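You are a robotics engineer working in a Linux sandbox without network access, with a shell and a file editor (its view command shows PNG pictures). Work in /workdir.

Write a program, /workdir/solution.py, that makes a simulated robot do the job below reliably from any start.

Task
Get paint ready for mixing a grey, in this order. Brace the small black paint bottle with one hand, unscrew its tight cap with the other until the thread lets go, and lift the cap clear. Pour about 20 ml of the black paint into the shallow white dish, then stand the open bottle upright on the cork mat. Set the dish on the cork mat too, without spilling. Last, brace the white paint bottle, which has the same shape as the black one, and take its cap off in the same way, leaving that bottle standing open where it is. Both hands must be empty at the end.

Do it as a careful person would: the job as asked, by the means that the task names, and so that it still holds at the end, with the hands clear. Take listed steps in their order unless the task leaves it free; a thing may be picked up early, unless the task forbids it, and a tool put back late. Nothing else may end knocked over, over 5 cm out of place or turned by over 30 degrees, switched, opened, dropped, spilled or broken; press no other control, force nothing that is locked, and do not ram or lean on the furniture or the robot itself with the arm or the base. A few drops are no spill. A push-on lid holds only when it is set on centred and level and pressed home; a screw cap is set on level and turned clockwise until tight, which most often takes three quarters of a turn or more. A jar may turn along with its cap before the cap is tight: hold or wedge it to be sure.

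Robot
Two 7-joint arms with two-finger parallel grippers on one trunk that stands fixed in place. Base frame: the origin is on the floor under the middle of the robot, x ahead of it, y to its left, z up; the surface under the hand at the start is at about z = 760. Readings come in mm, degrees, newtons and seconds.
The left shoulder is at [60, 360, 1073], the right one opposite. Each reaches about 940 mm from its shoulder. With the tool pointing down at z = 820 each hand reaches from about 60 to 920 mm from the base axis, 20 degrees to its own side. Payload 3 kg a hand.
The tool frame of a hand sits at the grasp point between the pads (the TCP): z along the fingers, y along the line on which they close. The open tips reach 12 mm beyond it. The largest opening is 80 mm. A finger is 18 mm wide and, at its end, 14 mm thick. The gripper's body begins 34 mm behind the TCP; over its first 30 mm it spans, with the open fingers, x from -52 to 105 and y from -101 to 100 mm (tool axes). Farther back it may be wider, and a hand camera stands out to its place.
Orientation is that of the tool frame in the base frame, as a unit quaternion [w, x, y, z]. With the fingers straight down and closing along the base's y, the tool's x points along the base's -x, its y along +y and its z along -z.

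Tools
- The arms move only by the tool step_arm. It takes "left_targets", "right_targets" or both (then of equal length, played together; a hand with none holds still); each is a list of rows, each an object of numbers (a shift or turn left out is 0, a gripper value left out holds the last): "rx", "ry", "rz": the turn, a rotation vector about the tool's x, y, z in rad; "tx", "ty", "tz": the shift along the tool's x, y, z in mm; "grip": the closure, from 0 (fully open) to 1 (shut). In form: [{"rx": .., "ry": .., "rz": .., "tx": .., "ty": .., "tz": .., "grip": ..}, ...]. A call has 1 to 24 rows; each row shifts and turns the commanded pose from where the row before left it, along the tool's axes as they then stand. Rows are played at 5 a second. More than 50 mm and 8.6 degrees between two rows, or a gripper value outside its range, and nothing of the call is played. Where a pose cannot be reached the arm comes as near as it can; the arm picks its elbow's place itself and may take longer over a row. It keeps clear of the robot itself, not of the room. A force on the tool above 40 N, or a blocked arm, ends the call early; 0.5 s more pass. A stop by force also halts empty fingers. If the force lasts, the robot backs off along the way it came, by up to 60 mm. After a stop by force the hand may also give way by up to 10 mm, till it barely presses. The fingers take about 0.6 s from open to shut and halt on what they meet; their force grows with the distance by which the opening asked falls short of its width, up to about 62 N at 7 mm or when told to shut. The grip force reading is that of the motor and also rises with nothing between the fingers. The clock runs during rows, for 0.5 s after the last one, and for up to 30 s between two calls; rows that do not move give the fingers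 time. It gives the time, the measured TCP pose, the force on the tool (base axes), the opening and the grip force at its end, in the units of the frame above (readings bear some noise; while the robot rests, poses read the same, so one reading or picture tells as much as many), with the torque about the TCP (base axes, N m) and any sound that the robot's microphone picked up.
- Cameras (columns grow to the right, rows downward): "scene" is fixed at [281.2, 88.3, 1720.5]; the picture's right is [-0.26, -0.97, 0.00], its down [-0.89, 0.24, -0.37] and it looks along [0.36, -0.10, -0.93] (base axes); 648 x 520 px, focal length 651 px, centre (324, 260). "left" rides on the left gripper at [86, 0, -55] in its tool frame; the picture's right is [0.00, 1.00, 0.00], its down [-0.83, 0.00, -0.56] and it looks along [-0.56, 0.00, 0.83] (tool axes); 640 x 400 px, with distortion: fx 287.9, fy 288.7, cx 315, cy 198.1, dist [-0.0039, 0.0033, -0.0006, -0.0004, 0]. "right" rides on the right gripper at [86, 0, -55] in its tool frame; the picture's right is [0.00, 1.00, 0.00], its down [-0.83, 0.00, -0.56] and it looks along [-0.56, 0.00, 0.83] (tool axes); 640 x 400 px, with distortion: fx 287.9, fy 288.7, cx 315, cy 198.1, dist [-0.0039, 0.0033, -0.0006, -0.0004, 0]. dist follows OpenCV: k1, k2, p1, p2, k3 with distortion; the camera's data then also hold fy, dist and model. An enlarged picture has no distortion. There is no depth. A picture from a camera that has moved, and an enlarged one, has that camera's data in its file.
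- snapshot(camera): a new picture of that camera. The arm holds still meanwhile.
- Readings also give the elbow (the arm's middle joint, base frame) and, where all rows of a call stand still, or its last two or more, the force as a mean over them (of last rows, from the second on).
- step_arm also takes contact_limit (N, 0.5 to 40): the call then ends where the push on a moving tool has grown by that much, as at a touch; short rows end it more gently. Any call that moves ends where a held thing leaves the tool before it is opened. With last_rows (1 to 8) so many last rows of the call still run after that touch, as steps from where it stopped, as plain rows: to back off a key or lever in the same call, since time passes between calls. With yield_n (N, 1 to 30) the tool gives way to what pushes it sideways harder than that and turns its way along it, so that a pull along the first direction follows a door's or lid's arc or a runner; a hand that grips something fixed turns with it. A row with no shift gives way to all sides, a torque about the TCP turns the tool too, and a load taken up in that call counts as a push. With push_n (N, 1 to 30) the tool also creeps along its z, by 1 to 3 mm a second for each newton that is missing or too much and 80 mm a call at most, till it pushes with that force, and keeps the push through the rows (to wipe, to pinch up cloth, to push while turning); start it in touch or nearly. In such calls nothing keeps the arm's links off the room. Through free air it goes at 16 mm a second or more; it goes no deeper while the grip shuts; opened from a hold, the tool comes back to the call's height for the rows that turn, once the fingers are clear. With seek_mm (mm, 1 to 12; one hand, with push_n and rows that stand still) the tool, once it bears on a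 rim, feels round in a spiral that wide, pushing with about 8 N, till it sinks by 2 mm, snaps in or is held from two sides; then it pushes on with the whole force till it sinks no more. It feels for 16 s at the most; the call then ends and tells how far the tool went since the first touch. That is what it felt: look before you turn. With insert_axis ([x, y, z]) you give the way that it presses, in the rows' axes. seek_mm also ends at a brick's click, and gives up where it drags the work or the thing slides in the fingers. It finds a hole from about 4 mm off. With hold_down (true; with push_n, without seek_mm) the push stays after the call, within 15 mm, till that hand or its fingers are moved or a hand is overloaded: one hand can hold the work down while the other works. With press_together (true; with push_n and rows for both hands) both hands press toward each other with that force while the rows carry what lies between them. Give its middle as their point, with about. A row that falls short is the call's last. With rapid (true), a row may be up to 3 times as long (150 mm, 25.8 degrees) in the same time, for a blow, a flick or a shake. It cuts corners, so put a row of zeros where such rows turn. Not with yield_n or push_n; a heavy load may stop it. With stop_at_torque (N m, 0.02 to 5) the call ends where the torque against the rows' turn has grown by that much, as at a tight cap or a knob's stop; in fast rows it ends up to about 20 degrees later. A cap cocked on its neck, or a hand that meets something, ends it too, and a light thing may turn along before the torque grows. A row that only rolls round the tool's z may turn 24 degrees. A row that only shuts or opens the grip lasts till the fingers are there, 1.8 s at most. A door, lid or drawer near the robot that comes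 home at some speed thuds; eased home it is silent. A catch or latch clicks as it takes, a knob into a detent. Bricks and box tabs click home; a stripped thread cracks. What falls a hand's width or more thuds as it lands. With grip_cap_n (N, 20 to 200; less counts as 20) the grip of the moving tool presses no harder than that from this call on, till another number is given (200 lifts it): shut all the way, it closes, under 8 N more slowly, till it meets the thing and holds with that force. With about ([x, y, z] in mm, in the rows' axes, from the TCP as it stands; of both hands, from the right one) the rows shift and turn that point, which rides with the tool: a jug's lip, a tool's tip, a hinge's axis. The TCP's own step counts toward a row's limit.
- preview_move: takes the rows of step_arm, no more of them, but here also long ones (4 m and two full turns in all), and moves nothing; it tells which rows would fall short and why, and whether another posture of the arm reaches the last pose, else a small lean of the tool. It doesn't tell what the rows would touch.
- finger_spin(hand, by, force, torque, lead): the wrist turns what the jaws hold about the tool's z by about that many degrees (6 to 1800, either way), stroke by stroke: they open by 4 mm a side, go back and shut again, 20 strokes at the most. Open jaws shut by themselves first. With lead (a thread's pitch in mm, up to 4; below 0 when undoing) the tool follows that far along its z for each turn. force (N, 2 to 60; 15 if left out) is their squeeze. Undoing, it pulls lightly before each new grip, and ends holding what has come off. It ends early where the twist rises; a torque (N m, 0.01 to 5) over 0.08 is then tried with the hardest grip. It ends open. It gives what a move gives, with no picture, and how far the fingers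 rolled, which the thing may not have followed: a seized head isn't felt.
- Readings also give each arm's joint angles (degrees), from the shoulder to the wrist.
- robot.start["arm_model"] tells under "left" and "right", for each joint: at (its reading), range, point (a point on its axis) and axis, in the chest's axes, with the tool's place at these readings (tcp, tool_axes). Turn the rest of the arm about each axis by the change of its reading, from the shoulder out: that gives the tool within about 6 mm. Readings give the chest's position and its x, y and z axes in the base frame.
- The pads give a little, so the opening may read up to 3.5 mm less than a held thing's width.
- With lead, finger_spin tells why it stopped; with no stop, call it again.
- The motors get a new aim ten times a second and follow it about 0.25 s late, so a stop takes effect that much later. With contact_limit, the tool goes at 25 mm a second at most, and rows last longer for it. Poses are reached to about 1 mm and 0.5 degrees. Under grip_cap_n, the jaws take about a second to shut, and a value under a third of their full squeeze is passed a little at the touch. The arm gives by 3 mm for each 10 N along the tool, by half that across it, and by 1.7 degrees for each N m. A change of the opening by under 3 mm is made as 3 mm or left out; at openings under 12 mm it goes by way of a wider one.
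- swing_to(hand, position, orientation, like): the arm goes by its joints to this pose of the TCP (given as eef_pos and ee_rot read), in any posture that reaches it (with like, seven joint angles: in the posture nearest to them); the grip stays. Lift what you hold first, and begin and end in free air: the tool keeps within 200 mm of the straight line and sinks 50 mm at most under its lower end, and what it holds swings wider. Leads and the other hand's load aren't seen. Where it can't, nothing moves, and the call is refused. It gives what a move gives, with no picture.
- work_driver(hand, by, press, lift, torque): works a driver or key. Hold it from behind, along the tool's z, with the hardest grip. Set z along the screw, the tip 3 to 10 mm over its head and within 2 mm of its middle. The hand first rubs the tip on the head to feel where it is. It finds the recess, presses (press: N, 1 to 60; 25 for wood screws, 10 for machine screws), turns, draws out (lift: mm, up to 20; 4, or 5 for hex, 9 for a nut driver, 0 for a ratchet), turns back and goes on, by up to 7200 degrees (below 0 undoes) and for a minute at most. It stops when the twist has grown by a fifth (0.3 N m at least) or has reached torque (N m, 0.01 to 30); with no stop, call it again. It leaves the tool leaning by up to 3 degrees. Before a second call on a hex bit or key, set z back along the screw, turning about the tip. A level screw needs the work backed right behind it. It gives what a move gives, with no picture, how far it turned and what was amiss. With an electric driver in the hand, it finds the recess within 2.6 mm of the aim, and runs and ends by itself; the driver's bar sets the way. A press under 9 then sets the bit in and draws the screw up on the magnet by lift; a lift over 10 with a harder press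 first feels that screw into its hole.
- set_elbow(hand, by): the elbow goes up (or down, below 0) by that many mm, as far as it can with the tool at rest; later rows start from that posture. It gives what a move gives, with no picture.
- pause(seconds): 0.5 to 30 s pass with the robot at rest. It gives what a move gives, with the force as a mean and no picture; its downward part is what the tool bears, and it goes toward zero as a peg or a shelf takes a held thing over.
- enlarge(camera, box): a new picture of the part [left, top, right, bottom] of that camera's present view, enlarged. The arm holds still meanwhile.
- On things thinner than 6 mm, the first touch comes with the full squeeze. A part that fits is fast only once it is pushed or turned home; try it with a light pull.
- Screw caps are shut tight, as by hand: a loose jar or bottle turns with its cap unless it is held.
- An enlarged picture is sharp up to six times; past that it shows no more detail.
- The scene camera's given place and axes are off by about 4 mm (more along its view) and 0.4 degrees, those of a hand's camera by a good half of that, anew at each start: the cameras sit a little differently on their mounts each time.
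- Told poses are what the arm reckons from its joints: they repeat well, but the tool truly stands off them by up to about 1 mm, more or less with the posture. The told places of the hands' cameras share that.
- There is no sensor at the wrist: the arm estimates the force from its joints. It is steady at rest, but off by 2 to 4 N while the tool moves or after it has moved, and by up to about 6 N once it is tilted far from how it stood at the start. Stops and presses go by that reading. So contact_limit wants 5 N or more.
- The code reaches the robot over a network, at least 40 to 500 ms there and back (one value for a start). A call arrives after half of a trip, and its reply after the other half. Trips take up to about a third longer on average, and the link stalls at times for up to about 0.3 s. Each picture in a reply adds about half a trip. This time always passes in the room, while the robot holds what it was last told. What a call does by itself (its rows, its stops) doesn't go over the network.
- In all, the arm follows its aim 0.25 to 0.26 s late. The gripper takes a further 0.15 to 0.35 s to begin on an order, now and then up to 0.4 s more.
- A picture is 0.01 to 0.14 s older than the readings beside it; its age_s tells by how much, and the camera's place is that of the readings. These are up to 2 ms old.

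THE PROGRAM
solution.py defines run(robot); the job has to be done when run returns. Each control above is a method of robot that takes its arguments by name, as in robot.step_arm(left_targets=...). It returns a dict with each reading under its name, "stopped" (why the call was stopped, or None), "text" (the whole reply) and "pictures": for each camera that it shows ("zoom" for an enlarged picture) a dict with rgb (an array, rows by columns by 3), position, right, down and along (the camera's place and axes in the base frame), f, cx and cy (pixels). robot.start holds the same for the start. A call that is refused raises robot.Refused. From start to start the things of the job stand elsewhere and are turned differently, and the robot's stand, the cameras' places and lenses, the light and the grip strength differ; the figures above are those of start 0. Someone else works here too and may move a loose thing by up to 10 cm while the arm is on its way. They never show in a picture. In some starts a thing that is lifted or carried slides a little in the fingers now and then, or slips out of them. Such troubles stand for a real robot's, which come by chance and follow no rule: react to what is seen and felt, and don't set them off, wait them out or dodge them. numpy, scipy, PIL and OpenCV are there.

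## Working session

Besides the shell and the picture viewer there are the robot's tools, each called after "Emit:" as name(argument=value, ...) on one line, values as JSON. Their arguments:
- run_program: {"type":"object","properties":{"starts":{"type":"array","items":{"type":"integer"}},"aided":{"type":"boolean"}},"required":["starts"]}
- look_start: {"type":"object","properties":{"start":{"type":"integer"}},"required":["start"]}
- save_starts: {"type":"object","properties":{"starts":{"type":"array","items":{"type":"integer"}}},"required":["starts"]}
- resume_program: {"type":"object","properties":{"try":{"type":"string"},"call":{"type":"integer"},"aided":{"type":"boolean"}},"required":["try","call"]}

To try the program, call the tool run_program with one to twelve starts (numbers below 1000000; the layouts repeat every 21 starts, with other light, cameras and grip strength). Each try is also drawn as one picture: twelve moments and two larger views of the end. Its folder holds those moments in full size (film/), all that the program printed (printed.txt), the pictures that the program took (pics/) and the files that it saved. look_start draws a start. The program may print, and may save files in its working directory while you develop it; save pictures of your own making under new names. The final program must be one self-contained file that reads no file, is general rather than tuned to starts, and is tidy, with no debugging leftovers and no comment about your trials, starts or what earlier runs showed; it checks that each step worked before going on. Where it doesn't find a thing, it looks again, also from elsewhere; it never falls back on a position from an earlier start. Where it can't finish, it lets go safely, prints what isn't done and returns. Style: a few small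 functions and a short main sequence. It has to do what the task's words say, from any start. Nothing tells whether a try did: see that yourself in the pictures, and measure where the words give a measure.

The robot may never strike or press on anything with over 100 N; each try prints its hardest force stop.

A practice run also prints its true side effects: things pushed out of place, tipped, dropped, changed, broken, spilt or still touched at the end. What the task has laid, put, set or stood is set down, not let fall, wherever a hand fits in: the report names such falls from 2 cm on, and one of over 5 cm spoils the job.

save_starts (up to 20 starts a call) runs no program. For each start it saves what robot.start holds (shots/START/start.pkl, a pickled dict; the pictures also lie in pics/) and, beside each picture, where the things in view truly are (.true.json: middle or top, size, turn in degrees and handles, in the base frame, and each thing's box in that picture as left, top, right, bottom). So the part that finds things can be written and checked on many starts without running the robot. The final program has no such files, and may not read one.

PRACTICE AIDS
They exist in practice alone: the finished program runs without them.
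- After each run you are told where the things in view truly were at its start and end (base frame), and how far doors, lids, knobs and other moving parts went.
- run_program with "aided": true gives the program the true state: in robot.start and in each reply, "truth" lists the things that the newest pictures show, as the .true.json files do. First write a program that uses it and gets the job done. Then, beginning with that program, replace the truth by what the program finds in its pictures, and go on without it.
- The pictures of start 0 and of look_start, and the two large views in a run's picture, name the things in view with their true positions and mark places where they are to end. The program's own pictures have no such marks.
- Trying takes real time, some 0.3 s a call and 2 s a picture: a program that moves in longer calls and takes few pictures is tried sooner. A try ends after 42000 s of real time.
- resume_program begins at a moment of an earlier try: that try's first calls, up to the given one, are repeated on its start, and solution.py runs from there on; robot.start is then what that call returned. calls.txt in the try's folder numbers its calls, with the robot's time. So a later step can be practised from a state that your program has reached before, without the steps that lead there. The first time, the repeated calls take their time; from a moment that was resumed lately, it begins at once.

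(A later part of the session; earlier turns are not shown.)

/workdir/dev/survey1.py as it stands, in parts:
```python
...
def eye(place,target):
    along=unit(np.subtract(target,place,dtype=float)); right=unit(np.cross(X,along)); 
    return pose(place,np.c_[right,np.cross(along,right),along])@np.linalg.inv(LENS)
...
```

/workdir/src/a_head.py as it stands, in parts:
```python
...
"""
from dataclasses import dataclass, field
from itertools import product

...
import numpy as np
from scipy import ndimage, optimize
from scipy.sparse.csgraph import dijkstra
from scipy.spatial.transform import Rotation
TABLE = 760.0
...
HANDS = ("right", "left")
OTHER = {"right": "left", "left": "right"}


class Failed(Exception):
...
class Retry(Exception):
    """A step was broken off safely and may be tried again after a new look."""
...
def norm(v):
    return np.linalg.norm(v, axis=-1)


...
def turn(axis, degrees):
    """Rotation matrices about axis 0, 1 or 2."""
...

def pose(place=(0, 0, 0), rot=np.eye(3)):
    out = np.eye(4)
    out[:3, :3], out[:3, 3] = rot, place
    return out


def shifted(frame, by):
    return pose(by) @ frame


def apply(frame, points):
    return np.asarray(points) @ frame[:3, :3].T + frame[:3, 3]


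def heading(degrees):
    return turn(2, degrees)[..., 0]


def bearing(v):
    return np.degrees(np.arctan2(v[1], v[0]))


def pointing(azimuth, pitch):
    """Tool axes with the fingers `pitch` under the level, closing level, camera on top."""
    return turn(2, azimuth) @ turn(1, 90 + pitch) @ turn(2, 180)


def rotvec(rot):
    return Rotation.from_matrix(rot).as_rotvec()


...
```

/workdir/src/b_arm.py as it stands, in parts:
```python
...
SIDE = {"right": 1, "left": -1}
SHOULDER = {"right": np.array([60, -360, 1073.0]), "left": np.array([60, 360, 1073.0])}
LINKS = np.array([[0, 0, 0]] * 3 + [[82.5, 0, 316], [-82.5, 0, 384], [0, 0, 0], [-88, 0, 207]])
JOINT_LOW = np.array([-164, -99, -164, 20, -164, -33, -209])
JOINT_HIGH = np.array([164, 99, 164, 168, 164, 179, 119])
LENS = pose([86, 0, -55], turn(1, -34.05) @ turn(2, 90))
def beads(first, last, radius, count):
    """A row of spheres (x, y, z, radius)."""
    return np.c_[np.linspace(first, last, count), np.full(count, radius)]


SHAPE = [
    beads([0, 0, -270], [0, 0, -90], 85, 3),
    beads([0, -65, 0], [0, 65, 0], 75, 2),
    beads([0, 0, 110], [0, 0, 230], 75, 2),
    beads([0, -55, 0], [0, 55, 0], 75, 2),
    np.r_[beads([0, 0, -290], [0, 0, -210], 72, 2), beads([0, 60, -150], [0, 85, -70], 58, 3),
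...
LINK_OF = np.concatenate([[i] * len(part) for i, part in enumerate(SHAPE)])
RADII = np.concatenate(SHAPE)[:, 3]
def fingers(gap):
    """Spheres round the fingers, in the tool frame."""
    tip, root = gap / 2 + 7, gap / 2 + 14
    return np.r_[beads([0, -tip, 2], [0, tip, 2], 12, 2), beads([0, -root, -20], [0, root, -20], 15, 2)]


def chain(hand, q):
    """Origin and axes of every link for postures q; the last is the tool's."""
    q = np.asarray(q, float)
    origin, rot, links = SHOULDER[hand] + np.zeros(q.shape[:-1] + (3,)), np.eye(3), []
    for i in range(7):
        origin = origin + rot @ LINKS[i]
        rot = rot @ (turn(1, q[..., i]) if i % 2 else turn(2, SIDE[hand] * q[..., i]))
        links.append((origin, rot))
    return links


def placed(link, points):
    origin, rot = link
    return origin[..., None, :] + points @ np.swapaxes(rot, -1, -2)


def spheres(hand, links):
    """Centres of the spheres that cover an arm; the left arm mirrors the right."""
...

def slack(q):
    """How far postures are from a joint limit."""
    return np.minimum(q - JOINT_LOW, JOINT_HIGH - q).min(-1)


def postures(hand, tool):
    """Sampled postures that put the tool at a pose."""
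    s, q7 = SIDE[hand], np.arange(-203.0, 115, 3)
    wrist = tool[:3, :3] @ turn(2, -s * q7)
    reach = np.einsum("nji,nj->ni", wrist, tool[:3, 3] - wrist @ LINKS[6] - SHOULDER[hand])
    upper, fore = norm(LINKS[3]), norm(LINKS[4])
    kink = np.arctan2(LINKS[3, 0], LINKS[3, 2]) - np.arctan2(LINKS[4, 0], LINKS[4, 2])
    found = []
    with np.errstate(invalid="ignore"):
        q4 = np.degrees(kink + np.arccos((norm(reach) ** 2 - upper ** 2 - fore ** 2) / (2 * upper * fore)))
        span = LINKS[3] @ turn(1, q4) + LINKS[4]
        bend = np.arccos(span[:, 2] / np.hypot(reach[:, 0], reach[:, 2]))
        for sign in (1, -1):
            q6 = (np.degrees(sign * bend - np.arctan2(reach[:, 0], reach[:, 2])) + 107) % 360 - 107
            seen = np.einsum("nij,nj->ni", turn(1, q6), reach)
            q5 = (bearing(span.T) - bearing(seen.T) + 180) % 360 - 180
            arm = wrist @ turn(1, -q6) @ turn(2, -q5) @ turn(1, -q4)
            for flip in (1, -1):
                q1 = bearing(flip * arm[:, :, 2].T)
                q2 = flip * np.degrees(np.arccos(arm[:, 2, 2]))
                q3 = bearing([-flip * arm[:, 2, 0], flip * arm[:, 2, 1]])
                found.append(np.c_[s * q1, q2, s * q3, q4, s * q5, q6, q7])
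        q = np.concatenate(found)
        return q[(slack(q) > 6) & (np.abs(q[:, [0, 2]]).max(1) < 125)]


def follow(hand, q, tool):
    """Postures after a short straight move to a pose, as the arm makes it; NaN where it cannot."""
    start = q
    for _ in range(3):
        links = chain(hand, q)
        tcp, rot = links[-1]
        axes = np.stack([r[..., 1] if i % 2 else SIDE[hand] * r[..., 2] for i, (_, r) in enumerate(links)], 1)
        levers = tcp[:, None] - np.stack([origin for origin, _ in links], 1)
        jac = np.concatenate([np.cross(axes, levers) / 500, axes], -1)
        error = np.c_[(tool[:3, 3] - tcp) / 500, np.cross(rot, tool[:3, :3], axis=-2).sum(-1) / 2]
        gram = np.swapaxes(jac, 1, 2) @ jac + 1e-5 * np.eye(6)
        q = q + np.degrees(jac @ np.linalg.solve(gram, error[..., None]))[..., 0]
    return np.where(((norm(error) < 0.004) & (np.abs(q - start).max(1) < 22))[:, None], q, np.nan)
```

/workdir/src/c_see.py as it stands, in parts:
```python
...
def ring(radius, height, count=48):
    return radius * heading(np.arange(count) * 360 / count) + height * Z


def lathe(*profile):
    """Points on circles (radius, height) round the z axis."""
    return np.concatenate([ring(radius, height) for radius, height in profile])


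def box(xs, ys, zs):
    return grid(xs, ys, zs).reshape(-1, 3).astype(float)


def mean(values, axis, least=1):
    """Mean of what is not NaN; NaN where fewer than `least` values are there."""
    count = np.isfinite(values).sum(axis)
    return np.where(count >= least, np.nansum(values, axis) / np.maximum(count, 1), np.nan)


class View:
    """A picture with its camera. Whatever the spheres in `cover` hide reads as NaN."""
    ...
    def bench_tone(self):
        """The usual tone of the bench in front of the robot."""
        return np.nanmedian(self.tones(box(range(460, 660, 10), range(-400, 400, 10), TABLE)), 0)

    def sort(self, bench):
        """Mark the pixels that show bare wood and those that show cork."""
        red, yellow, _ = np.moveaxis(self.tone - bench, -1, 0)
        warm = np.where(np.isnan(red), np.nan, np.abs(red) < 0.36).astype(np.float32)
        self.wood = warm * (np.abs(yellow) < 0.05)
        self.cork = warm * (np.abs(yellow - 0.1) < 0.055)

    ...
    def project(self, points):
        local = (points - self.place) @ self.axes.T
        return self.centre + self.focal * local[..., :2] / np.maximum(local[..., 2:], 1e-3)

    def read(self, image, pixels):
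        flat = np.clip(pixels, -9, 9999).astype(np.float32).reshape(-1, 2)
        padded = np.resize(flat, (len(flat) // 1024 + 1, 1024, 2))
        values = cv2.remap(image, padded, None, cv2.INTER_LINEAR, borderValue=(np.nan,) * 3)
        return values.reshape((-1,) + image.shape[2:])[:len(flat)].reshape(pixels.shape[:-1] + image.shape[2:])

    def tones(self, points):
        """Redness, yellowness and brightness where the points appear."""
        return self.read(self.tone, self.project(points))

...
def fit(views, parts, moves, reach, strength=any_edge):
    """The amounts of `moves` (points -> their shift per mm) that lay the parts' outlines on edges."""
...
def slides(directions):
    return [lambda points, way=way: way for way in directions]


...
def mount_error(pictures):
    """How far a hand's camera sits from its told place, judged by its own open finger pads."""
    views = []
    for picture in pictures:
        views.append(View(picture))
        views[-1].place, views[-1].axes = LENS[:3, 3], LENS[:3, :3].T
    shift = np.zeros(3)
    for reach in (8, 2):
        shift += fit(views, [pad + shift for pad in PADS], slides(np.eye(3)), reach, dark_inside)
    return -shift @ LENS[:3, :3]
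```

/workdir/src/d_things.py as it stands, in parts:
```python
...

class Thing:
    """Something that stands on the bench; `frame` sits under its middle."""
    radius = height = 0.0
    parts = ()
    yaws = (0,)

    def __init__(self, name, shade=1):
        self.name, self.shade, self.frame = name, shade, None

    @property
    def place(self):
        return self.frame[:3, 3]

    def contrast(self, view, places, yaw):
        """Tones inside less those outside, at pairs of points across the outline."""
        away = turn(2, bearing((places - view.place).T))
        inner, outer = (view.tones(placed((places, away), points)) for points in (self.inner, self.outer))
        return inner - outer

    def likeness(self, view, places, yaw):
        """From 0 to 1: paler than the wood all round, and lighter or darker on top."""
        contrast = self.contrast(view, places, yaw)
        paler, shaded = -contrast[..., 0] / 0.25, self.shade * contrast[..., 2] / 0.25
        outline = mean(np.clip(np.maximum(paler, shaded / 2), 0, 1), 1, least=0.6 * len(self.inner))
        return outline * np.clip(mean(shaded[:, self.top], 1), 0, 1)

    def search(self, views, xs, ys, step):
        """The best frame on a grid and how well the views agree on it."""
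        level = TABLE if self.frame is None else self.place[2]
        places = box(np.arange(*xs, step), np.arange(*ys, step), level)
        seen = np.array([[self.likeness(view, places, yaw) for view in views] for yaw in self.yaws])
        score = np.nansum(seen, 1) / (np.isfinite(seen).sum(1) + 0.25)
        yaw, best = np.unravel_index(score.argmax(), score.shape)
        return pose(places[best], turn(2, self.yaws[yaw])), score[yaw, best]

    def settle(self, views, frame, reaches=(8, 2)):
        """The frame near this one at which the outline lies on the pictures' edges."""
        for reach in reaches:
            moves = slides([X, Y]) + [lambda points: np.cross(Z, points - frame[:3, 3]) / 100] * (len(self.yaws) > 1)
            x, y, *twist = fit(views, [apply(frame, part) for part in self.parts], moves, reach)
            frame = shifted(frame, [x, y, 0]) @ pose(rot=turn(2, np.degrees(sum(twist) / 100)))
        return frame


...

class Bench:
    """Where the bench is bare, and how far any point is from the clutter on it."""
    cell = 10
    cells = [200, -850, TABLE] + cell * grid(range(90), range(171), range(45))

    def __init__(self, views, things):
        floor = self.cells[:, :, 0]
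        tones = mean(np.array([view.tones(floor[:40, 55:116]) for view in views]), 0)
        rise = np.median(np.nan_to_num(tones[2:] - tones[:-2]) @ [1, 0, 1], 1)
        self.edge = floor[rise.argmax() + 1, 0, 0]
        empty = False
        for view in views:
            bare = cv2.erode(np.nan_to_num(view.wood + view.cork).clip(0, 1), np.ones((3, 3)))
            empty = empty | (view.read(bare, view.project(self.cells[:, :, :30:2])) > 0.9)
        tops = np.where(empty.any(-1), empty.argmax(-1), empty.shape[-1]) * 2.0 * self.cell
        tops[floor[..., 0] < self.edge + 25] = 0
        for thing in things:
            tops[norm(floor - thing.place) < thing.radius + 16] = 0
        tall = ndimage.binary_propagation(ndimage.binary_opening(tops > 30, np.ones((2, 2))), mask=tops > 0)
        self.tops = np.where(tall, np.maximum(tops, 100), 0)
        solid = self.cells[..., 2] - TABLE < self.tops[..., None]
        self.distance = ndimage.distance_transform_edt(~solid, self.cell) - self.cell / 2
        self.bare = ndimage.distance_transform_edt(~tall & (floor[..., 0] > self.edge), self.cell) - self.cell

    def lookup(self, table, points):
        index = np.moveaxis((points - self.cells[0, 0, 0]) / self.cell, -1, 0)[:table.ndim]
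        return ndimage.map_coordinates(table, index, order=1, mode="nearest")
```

View /tmp/m.png

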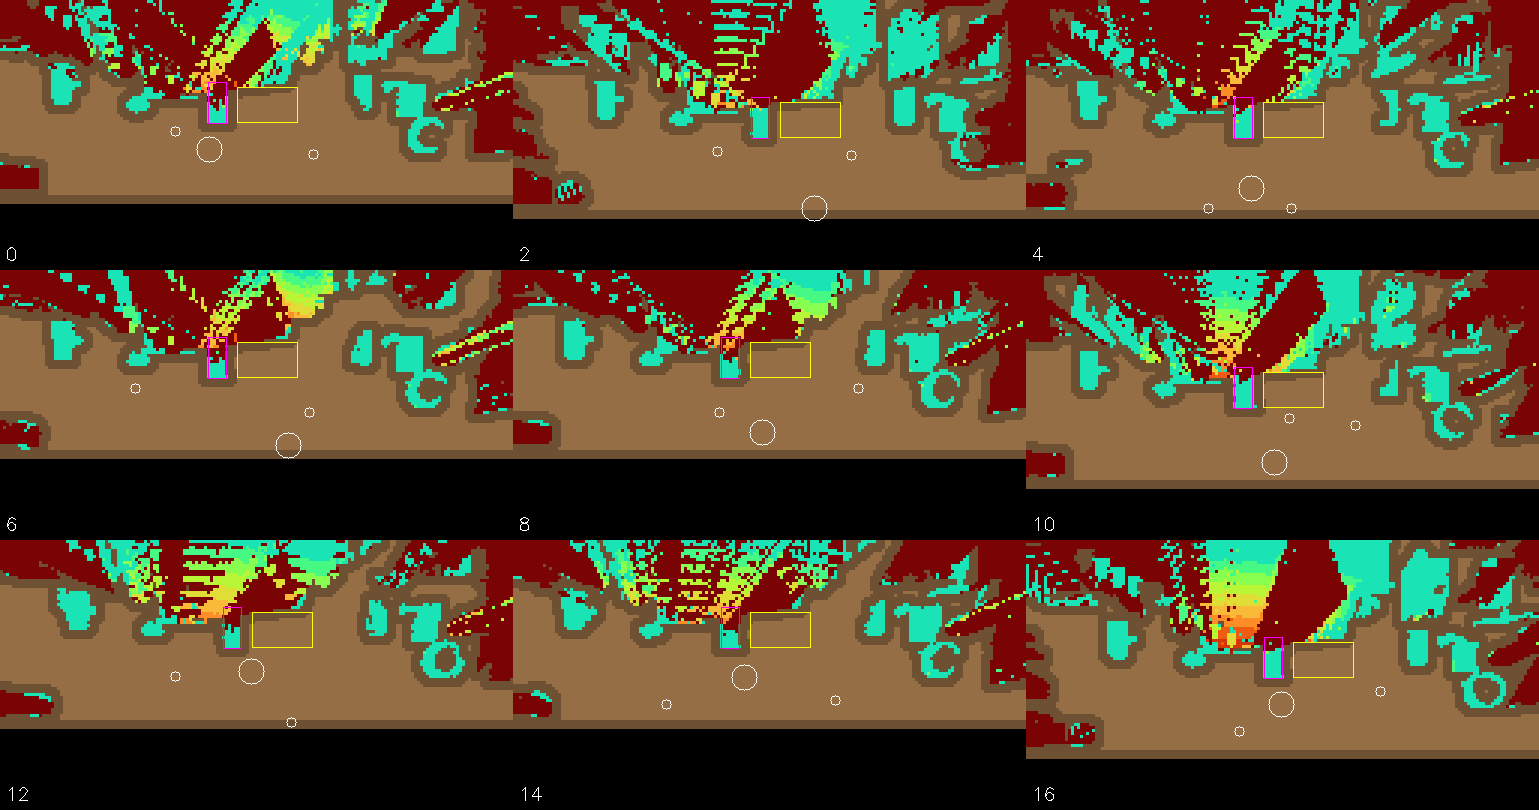

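```bash
cd /workdir; python - <<'E'
s=open('src/a_head.py').read()
s=s.replace('''def pose(place=(0, 0, 0), rot=np.eye(3)):
    out = np.eye(4)
    out[:3, :3], out[:3, 3] = rot, place
    return out
''','''def pose(place=(0, 0, 0), rot=np.eye(3)):
    """One pose, or a stack of them."""
    out = np.zeros(np.broadcast_shapes(np.shape(place)[:-1], np.shape(rot)[:-2]) + (4, 4))
    out[..., :3, :3], out[..., :3, 3], out[..., 3, 3] = rot, place, 1
    return out


def spot(frame):
    return frame[..., :3, 3]


def axes(frame):
    return frame[..., :3, :3]
''')
s=s.replace('''    return np.asarray(points) @ frame[:3, :3].T + frame[:3, 3]''','''    return np.asarray(points) @ np.swapaxes(axes(frame), -1, -2) + spot(frame)[..., None, :]''')
s=s.replace("np.arctan2(v[1], v[0])","np.arctan2(v[..., 1], v[..., 0])")
s=s[:s.index("def rotvec(rot):")]+'''def offset(a, b):
    """The shift in the base frame and the rotation vector in a's frame that lead from a to b."""
    return spot(b) - spot(a), Rotation.from_matrix(np.swapaxes(axes(a), -1, -2) @ axes(b)).as_rotvec()


def line(a, b, step, degrees):
    """Poses along the straight line from a to b, without a."""
    shift, twist = offset(a, b)
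    count = int(max(norm(shift).max() / step, np.degrees(norm(twist).max()) / degrees) - 1e-6) + 1
    return [pose(spot(a) + part * shift, axes(a) @ Rotation.from_rotvec(part * twist).as_matrix())
            for part in np.arange(1, count + 1) / count]
'''
s=s.replace("from dataclasses import dataclass, field\nfrom itertools import product","from collections import namedtuple\nfrom itertools import product").replace("from scipy import ndimage, optimize\nfrom scipy.sparse.csgraph import dijkstra","from scipy import ndimage")
s=s.replace('''OTHER = {"right": "left", "left": "right"}
''','''OTHER = {"right": "left", "left": "right"}
RANDOM = np.random.default_rng(0)
''')
open('src/a_head.py','w').write(s)

s=open('src/b_arm.py').read()
s=s.replace("JOINT_LOW = np.array([-164, -99, -164, 20, -164, -33, -209])","JOINT_LOW = np.array([-164, -99, -164, 28, -164, -33, -209])").replace("JOINT_HIGH = np.array([164, 99, 164, 168, 164, 179, 119])","JOINT_HIGH = np.array([164, 99, 164, 160, 164, 179, 119])")
s=s.replace("bearing(span.T) - bearing(seen.T)","bearing(span) - bearing(seen)").replace("bearing(flip * arm[:, :, 2].T)","bearing(flip * arm[:, :, 2])").replace("bearing([-flip * arm[:, 2, 0], flip * arm[:, 2, 1]])","bearing(flip * arm[:, 2] * [-1, 1, 1])")
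s=s.replace("slack(q) > 6","slack(q) > 10")
a=s.index("def chain"); b=s.index("def slack")
s=s[:a]+'''def chain(hand, q):
    """The frame of every link for postures q; the last is the tool's."""
    q, frame, links = np.asarray(q, float), pose(SHOULDER[hand]), []
    for i in range(7):
        frame = frame @ pose(LINKS[i], turn(1, q[..., i]) if i % 2 else turn(2, SIDE[hand] * q[..., i]))
        links.append(frame)
    return links


def spheres(hand, q, extra):
    """Centres and radii of the spheres that cover an arm and of `extra` ones that ride on its tool."""
    links = chain(hand, q)
    centres = [apply(link, part[:, :3] * [1, SIDE[hand], 1]) for link, part in zip(links, SHAPE)]
    return np.concatenate(centres + [apply(links[-1], extra[:, :3])], -2), np.r_[RADII, extra[:, 3]]


'''+s[b:]
s=s[:s.index("def follow")]+'''def follow(hand, q, tools):
    """Postures after short straight moves to poses, as the arm makes them; NaN where it cannot."""
    start = q
    for _ in range(3):
        links = np.stack(chain(hand, q), 1)
        shafts = np.where(np.arange(7)[:, None] % 2, links[..., :3, 1], SIDE[hand] * links[..., :3, 2])
        tool = links[:, -1]
        rates = np.concatenate([np.cross(shafts, spot(tool)[:, None] - spot(links)) / 500, shafts], -1)
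        error = np.c_[(spot(tools) - spot(tool)) / 500, np.cross(axes(tool), axes(tools), axis=-2).sum(-1) / 2]
        gram = np.swapaxes(rates, 1, 2) @ rates + 1e-5 * np.eye(6)
        q = q + np.degrees(rates @ np.linalg.solve(gram, error[..., None]))[..., 0]
    return np.where(((norm(error) < 0.004) & (np.abs(q - start).max(1) < 20))[:, None], q, np.nan)
'''
s=s.replace("tool[:3, :3] @ turn","axes(tool) @ turn").replace("tool[:3, 3] - wrist","spot(tool) - wrist")
open('src/b_arm.py','w').write(s)

s=open('src/d_things.py').read()
s=s[:s.index("class Thing:")]+'''class Thing:
    """Something that stands on the bench; `frame` sits under its middle.

    `parts` are convex point sets for its outline, `inner` and `outer` pairs of points across that
    outline (x away from the camera), `bulk` spheres that cover it and `grips` tool poses in its frame.
    """
    yaws, step = (0,), 5

    def __init__(self, name, shade=1):
        self.name, self.shade, self.frame = name, shade, None

    @property
    def place(self):
        return spot(self.frame)

    def likeness(self, view, frames):
        """From 0 to 1: paler than the wood all round, and lighter or darker on top."""
        frames = pose(spot(frames), turn(2, bearing(spot(frames) - view.place)))
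        contrast = view.tones(apply(frames, self.inner)) - view.tones(apply(frames, self.outer))
        paler, shaded = -contrast[..., 0] / 0.25, self.shade * contrast[..., 2] / 0.25
        outline = mean(np.clip(np.maximum(paler, shaded / 2), 0, 1), 1, least=0.6 * len(self.inner))
        return outline * np.clip(mean(shaded[:, self.top], 1), 0, 1)

    def search(self, views, middle, spans):
        """The best frame on a grid round a point, and its likeness in each view."""
        places = middle + box(*[np.arange(-span, span + 1, self.step) for span in spans], 0)
        frames = pose(places[:, None], turn(2, self.yaws)).reshape(-1, 4, 4)
        seen = np.array([self.likeness(view, frames) for view in views])
        best = agreement(seen).argmax()
        return frames[best], seen[:, best]

    def settle(self, views, frame, reaches=(8, 2)):
        """The frame near this one at which the outline lies on the pictures' edges."""
        for reach in reaches:
            moves = slides([X, Y]) + [lambda points: np.cross(Z, points - spot(frame)) / 100] * (len(self.yaws) > 1)
            x, y, *twist = fit(views, [apply(frame, part) for part in self.parts], moves, reach)
            frame = shifted(frame, [x, y, 0]) @ pose(rot=turn(2, np.degrees(sum(twist) / 100)))
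        return frame

    def approach(self, tools):
        """The poses from which the tool comes in: high over the thing, then next to it."""
        near = tools @ pose([0, 0, -45])
        return [shifted(near, 90 * Z), near]


def agreement(seen):
    return np.nansum(seen, 0) / (np.isfinite(seen).sum(0) + 0.25)


class Bottle(Thing):
    radius, height, opening, width, pace = 17.5, 100.0, 80, (29, 38), 20
    body = lathe((17.5, 0), (17.5, 72), (13, 81))
    parts, open_parts = (body, lathe((12, 84), (12, 100))), (body, lathe((9.5, 84), (9.5, 96)))
    inner = np.r_[box(0, (-11, 11), (15, 35, 55)), box(-4, (-13.5, 13.5), 75), [[-14, 0, 76], [-12, 0, 10]],
                  box(0, (-5, 5), 92), [[4, 0, 94]]]
    outer = np.r_[box(0, (-24, 24), (15, 35, 55)), box(-4, (-24, 24), 75), [[-28, 0, 0], [-28, 0, 0]],
                  box(0, (-22, 22), 92), [[26, 0, 100]]]
    top = [6, 7, 8]
    bulk = beads([0, 0, 12], [0, 0, 82], 18, 5)
    grips = [pose([0, 0, 53], pointing(0, 8))]
    home, capped = None, True

    def approach(self, tools):
        near = shifted(tools, -60 * heading(bearing(tools[..., :3, 2])))
        return [shifted(near, 120 * Z), near]


class Cap(Thing):
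    radius, height, opening, width, pace = 12.0, 16.0, 38, (19, 27), 25
    bulk = beads([0, 0, 8], [0, 0, 8], 14, 1)
    grips = [pose([0, 0, 14], pointing(0, 60))]


class Dish(Thing):
    radius, height, opening, width, pace = 46.0, 25.0, 17, (0.5, 9), 10
    parts = (lathe((36, 0), (45.5, 25)),)
    inner = ring(41, 23, 12)
    outer = ring(53, 12.5, 12) + ring(12.5, 0, 12)[:, :1] * Z
    top = slice(None)
    bulk = np.c_[ring(31, 14, 10), np.full(10, 17)]
    grips = [pose([-43.7, 0, 24], turn(1, 180 - 21) @ turn(2, flip)) for flip in (90, -90)]


class Mat(Thing):
    radius, height, half = 115.0, 8.0, np.array([57.5, 100])
    parts = (box((-57.5, 57.5), (-100, 100), 8),)
    yaws, step = range(-90, 90, 10), 12
    border = np.r_[box((-1, 1), (-0.8, -0.4, 0, 0.4, 0.8), 0), box((-0.7, 0, 0.7), (-1, 1), 0)]
    inner, outer = border * [49, 91, 0] + 8 * Z, border * [68, 111, 0]

    def likeness(self, view, frames):
        """From 0 to 1: cork inside the outline and none outside."""
        inner, outer = (view.read(view.cork, view.project(apply(frames, points)))
                        for points in (self.inner, self.outer))
        return np.minimum(mean(inner * (1 - outer), 1, least=8) / 0.8, 1)

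    def margin(self, places):
        """How far places lie inside the mat's edge."""
        return (self.half - np.abs((places - self.place) @ axes(self.frame))[..., :2]).min(-1)


'''+s[s.index("class Bench:"):]
open('src/d_things.py','w').write(s)
s=open('src/c_see.py').read()
s=s.replace("LENS[:3, 3], LENS[:3, :3].T","spot(LENS), axes(LENS).T").replace("-shift @ LENS[:3, :3]","-shift @ axes(LENS)")
open('src/c_see.py','w').write(s)
E
cat > src/e_rig.py <<'E'


# ---------------------------------------------------------------- the robot and what it knows

class Rig:
    """The robot's newest readings, the poses it aims at, and the things round it."""

    def __init__(self, robot):
        self.robot, self.now = robot, dict(robot.start)
        self.aim = {hand: self.tool(hand) for hand in HANDS}
        self.held, self.grip = dict.fromkeys(HANDS), dict.fromkeys(HANDS)
        self.way_out = {hand: [] for hand in HANDS}
        self.black, self.white = Bottle("black bottle", shade=-1), Bottle("white bottle")
        self.dish, self.mat, self.caps = Dish("dish"), Mat("cork mat"), []
        self.bench, self.camera_error, self.bench_tone = None, {}, {}

    def tool(self, hand):
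        w, *xyz = self.now[hand + "_ee_rot"]
        return pose(self.now[hand + "_eef_pos"], Rotation.from_quat([*xyz, w]).as_matrix())

    def posture(self, hand):
        return np.array(self.now[hand + "_joint angles"], float)

    def gap(self, hand):
        return self.now[hand + "_finger_gap"]

    def holder(self, thing):
        return next((hand for hand in HANDS if self.held[hand] is thing), None)

    def carried(self, hand):
        """The frame of what a hand holds."""
        return self.aim[hand] @ np.linalg.inv(self.grip[hand])

    def standing(self):
        return [thing for thing in [self.black, self.white, self.dish] + self.caps
                if thing.frame is not None and not self.holder(thing)]

    def arm(self, hand, q=None):
        """Spheres (x, y, z, radius) round an arm, its fingers and its load."""
        extra = load(self.held[hand], self.grip[hand], self.gap(hand))
        return np.c_[spheres(hand, self.posture(hand) if q is None else q, extra)]

    def call(self, control, **arguments):
        """Use a control; gives why it was stopped, if it was."""
        reply = getattr(self.robot, control)(**arguments)
        self.now.update(reply)
        return reply["stopped"]

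    def glide(self, hand, keys, step=30, degrees=7, **options):
        """Move along straight lines through poses; gives why the move was stopped, if it was."""
        keys = [self.aim[hand], *keys]
        poses = keys[:1] + [p for a, b in zip(keys, keys[1:]) for p in line(a, b, step, degrees)]
        for first in range(0, len(poses) - 1, 24):
            part = np.array(poses[first:first + 25])
            shifts, twists = offset(part[:-1], part[1:])
            rows = np.c_[np.einsum("nij,ni->nj", axes(part[:-1]), shifts), twists].tolist()
            rows = [dict(zip(("tx", "ty", "tz", "rx", "ry", "rz"), row)) for row in rows]
            stopped = self.call("step_arm", **{hand + "_targets": rows}, **options)
            self.aim[hand] = part[-1]
            if stopped or norm(spot(self.tool(hand)) - spot(part[-1])) > 10:
                self.aim[hand] = self.tool(hand)
                return stopped or "it fell short"
        return None

    def move(self, hand, keys, step=30, degrees=7):
        """Like glide, for a move that nothing should stop."""
        stopped = self.glide(hand, keys, step, degrees)
        if stopped:
            raise Retry(f"the {hand} hand was stopped: {stopped}")

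    def jaws(self, hand, opening):
        self.call("step_arm", **{hand + "_targets": [{"grip": 1 - opening / 80}, {}, {}]})

    def swing(self, hand, q):
        tool = chain(hand, q)[-1]
        *xyz, w = Rotation.from_matrix(axes(tool)).as_quat().tolist()
        stopped = self.call("swing_to", hand=hand, position=spot(tool).tolist(), orientation=[w, *xyz],
                            like=q.tolist())
        self.aim[hand] = self.tool(hand) if stopped else tool
        if stopped:
            raise Retry(f"the {hand} arm was stopped: {stopped}")

    def picture(self, camera):
        """A new picture, and the spheres that may hide things in it."""
        return self.robot.snapshot(camera=camera)["pictures"][camera], np.vstack([self.arm(h) for h in HANDS])

    def view(self, camera, shot=None):
        picture, cover = shot or self.picture(camera)
        view = View(picture, self.camera_error.get(camera, np.zeros(3)), cover)
        view.sort(self.bench_tone.setdefault(camera, view.bench_tone()))
        return view


def load(thing, grip, gap):
    """Spheres round the fingers and a thing in them, in the tool frame."""
    if thing is None:
        return fingers(gap)
    return np.r_[fingers(gap), np.c_[apply(np.linalg.inv(grip), thing.bulk[:, :3]), thing.bulk[:, 3]]]
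E
cat > src/f_plan.py <<'E'


# ---------------------------------------------------------------- planning

Way = namedtuple("Way", "cost hand grip frames first last")
TRUNK = beads([-20, 0, 760], [-20, 0, 1080], 150, 4)
LIFT = 18


class Space:
    """What is in the way of one arm that has `extra` spheres on its tool."""

    def __init__(self, rig, hand, extra, ignore=None, other=None):
        self.hand, self.extra, self.bench = hand, extra, rig.bench
        self.things = [thing for thing in rig.standing() if thing is not ignore]
        self.balls = np.r_[rig.arm(OTHER[hand]) if other is None else other, rig.arm(hand)[LINK_OF.size * [0]][:1],
                           TRUNK]

    def outside(self, centres, radii, body):
        """The least distance from spheres to anything; the first `body` of them also keep off the bench top."""
        squares = (centres ** 2).sum(-1)[..., None] + (self.balls[:, :3] ** 2).sum(-1) - 2 * centres @ self.balls[:, :3].T
        room = (np.sqrt(np.abs(squares)) - self.balls[:, 3]).min(-1)
        height = centres[..., 2] - TABLE
        room[:, :body] = np.minimum(room, np.minimum(height, 730 - height))[:, :body]
        if self.bench:
            room = np.minimum(room, self.bench.lookup(self.bench.distance, centres))
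        for thing in self.things:
            aside = norm((centres - thing.place)[..., :2]) - thing.radius
            over = centres[..., 2] - thing.place[2] - thing.height
            room = np.minimum(room, np.hypot(np.maximum(aside, 0), np.maximum(over, 0)))
        return (room - radii).min(-1)

    def round_tool(self, tools):
        balls = np.r_[SHAPE[-1][1:], self.extra]
        return self.outside(apply(tools, balls[:, :3]), balls[:, 3], len(SHAPE[-1]) - 1)

    def round_arm(self, q):
        centres, radii = spheres(self.hand, q, self.extra)
        fore, tool = np.flatnonzero(LINK_OF == 4)[:4], np.flatnonzero(LINK_OF == 6)[1:]
        folded = norm(centres[:, fore, None] - centres[:, None, tool]) - radii[fore, None] - radii[tool]
        first = np.flatnonzero(LINK_OF == 3)[0]
        return np.minimum(self.outside(centres[:, first:], radii[first:], len(RADII) - first), folded.min((1, 2)) + 10)

    def rehearse(self, q, keys, cost, margin=6):
        """Follow stacks of key poses from postures q. Gives the rows that get through, their costs and ends."""
        rows = np.arange(len(q))
        for a, b in zip(keys, keys[1:]):
            if not len(rows):
                break
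            poses = line(a[rows], b[rows], 25, 8)
            shift, twist = offset(a[rows], b[rows])
            length, alive = norm(shift) + 150 * norm(twist), np.arange(len(rows))
            for tools in poses:
                after = follow(self.hand, q, tools[alive])
                keep = slack(after) > 9
                room = self.round_arm(after[keep])
                keep[keep], room = room > margin, room[room > margin]
                travel, q, alive = norm(after - q)[keep], after[keep], alive[keep]
                strain = (np.maximum(30 - room, 0) / 12) ** 2 + (np.maximum(28 - slack(q), 0) / 10) ** 2
                cost = cost[keep] + length[alive] / len(poses) * (1 + strain) + travel
            rows = rows[alive]
        return rows, cost, q

    def first_postures(self, tools):
        """A random clear posture for each pose, NaN where there is none."""
        q = np.full((len(tools), 7), np.nan)
        kinds, kind = np.unique(tools.reshape(-1, 16).round(3), axis=0, return_inverse=True)
        for k, tool in enumerate(kinds.reshape(-1, 4, 4)):
            options, mine = postures(self.hand, tool), kind.ravel() == k
            options = options[self.round_arm(options) > 20]
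            if len(options):
                q[mine] = RANDOM.choice(options, mine.sum())
        return q

    def ways(self, grip, frames, keys, cost, now, fresh, most=600):
        """Those of many sampled paths that the arm can follow, cheapest first."""
        fits = np.isfinite(cost)
        for tools in keys[not fresh:]:
            fits[fits] = (norm(spot(tools[fits]) - SHOULDER[self.hand]) < 915) & (self.round_tool(tools[fits]) > 6)
        rows = np.flatnonzero(fits)[:2 * most]
        q = self.first_postures(keys[0][rows]) if fresh else np.tile(now, (len(rows), 1))
        rows, q = rows[np.isfinite(q[:, 0])][:most], q[np.isfinite(q[:, 0])][:most]
        through, cost, last = self.rehearse(q, [tools[rows] for tools in keys], cost[rows] + norm(q - now))
        return [Way(cost[k], self.hand, grip, [f[rows[through[k]]] for f in frames], q[through[k]], last[k])
                for k in cost.argsort()]

    def route(self, start, goal):
        """Postures along a clear path in joint space."""
        margin = min(25, self.round_arm(np.array([start, goal])).min() - 3)
        for count, spread in ((1, 0), (150, 15), (300, 35), (600, 60), (1500, 60)):
            vias = start + (goal - start) * np.sort(RANDOM.random((count, 2, 1)), 1)
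            vias = np.clip(vias + RANDOM.normal(0, spread, (count, 1, 7)), JOINT_LOW + 12, JOINT_HIGH - 12)
            paths = np.concatenate([np.tile(start, (count, 1, 1)), vias, np.tile(goal, (count, 1, 1))], 1)
            for leg, part in product((1, 0, 2), np.linspace(0, 1, 20)):
                q = paths[:, leg] + part * (paths[:, leg + 1] - paths[:, leg])
                paths = paths[self.round_arm(q) > margin]
            if len(paths):
                best = paths[norm(np.diff(paths, axis=1)).sum(1).argmin()]
                return best[[0, 3]] if spread == 0 else best
        raise Retry(f"no clear way for the {self.hand} arm")


def plan(rig, thing, errand, hands=HANDS, count=3000):
    """Ways to run an errand with a thing, in the present grip or else in a new one; cheapest first.

    An errand turns sampled first frames into the frames that the thing goes through, and their costs.
    """
    holder, found = rig.holder(thing), []
    for hand, grip in [(holder, rig.grip[holder])] if holder else product(hands, thing.grips):
        if holder:
            start = np.tile(rig.carried(hand), (count, 1, 1))
        else:
            start = pose(thing.place, turn(2, 15 * RANDOM.integers(24, size=count)))
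        frames, cost = errand(rig, thing, start)
        keys = [frame @ grip for frame in [start] + frames]
        keys = ([] if holder else thing.approach(keys[0])) + keys
        if errand is not to_pour:
            keys += thing.approach(keys[-1])[::-1]
        space = Space(rig, hand, load(thing, grip, thing.opening), ignore=thing)
        found += space.ways(grip, [start] + frames, keys, cost, rig.posture(hand), not holder)
    return sorted(found, key=lambda way: way.cost)


def ferry(start, places, turns=50):
    """Random paths to places: just over the bench, or now and then high over what stands there."""
    count = len(start)
    high = RANDOM.random(count) < 0.15
    level = (TABLE + np.where(high, 125, LIFT))[:, None] * Z
    first, last = (np.maximum(p, level - 1e4 * (1 - Z)) for p in (spot(start), places))
    yaw, twist = bearing(start[:, :3, 0]), np.clip(RANDOM.laplace(0, turns, count), -160, 160)
    detour = RANDOM.normal(size=(count, 3)) * RANDOM.choice([0, 40, 120], (count, 1)) * (1 - Z)
    middle = pose((first + last) / 2 + detour, turn(2, yaw + twist * RANDOM.uniform(-0.1, 1.1, count)))
    frames = [pose(first, axes(start)), middle, pose(last, turn(2, yaw + twist)), pose(places, turn(2, yaw + twist))]
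    return frames, 800.0 * high


def scatter(middle, spread, count):
    return middle * (1 - Z) + TABLE * Z + RANDOM.normal(0, spread, (count, 3)) * (1 - Z)


def crowding(rig, thing, places, wanted):
    """A cost for leaving a thing at places: endless where it cannot stand, and growing near other things."""
    rooms = [norm((places - other.place)[:, :2]) - other.radius for other in rig.standing() if other is not thing]
    room = np.min(rooms + [-rig.mat.margin(places)], 0) - thing.radius
    stands = (room > 25) & (rig.bench.lookup(rig.bench.bare, places) > thing.radius + 15)
    return np.where(stands, 8 * np.maximum(wanted - room, 0), np.inf)


def to_side(rig, thing, start):
    """To a free place close by."""
    places = scatter(spot(start), 130, len(start))
    frames, cost = ferry(start, places, turns=25)
    return frames, cost + crowding(rig, thing, places, 130)


def to_middle(rig, thing, start):
    """To a free place that both hands reach well."""
    middle = np.array([max(rig.bench.edge + 90, 510), -20, TABLE])
    places = scatter(middle, 90, len(start))
    frames, cost = ferry(start, places)
    return frames, cost + crowding(rig, thing, places, 110) + 5 * norm(places - middle)


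def to_home(rig, thing, start):
    return ferry(start, np.tile(thing.home, (len(start), 1)), turns=0)


def to_mat(rig, thing, start):
    """The bottle goes to one end of the mat and the dish to the rest of it."""
    across, along = (20, (55, 70)) if isinstance(thing, Bottle) else (5, (5, 46))
    count = len(start)
    local = np.c_[RANDOM.uniform(-across, across, count),
                  RANDOM.uniform(*along, count) * RANDOM.choice([-1, 1], count), np.full(count, rig.mat.height)]
    return ferry(start, apply(rig.mat.frame, local))


def pouring(dish, yaw, tilt):
    """The bottle's frame at a tilt, with its lip over the dish and its side clear of the rim."""
    tilts = (0, 20, 40, 60, 75, 90, 130)
    ahead = np.interp(tilt, tilts, (-78, -52, -16, -10, -10, -8, -4))
    height = np.interp(tilt, tilts, (96 + LIFT, 112, 94, 72, 58, 48, 48))
    return pose(dish, turn(2, yaw)) @ pose([ahead, 0, height], turn(1, tilt)) @ pose([-9.5, 0, -96])


def to_pour(rig, thing, start):
    """To the dish, and through all the tilts that pouring may need."""
    yaw = bearing(start[:, :3, 0]) + np.clip(RANDOM.laplace(0, 50, len(start)), -160, 160)
    tilted = [pouring(rig.dish.place, yaw, tilt) for tilt in (0, 20, 40, 60, 75, 90, STEEPEST)]
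    frames, cost = ferry(start, spot(tilted[0]), turns=0)
    twist = (yaw - bearing(start[:, :3, 0]))
    frames[1] = frames[1] @ pose(rot=turn(2, twist * RANDOM.uniform(-0.1, 1.1, len(start))))
    return frames[:2] + [pose(spot(frames[2]), axes(tilted[0]))] + tilted, cost


STEEPEST = 118
E
```

```text
(no output)
```

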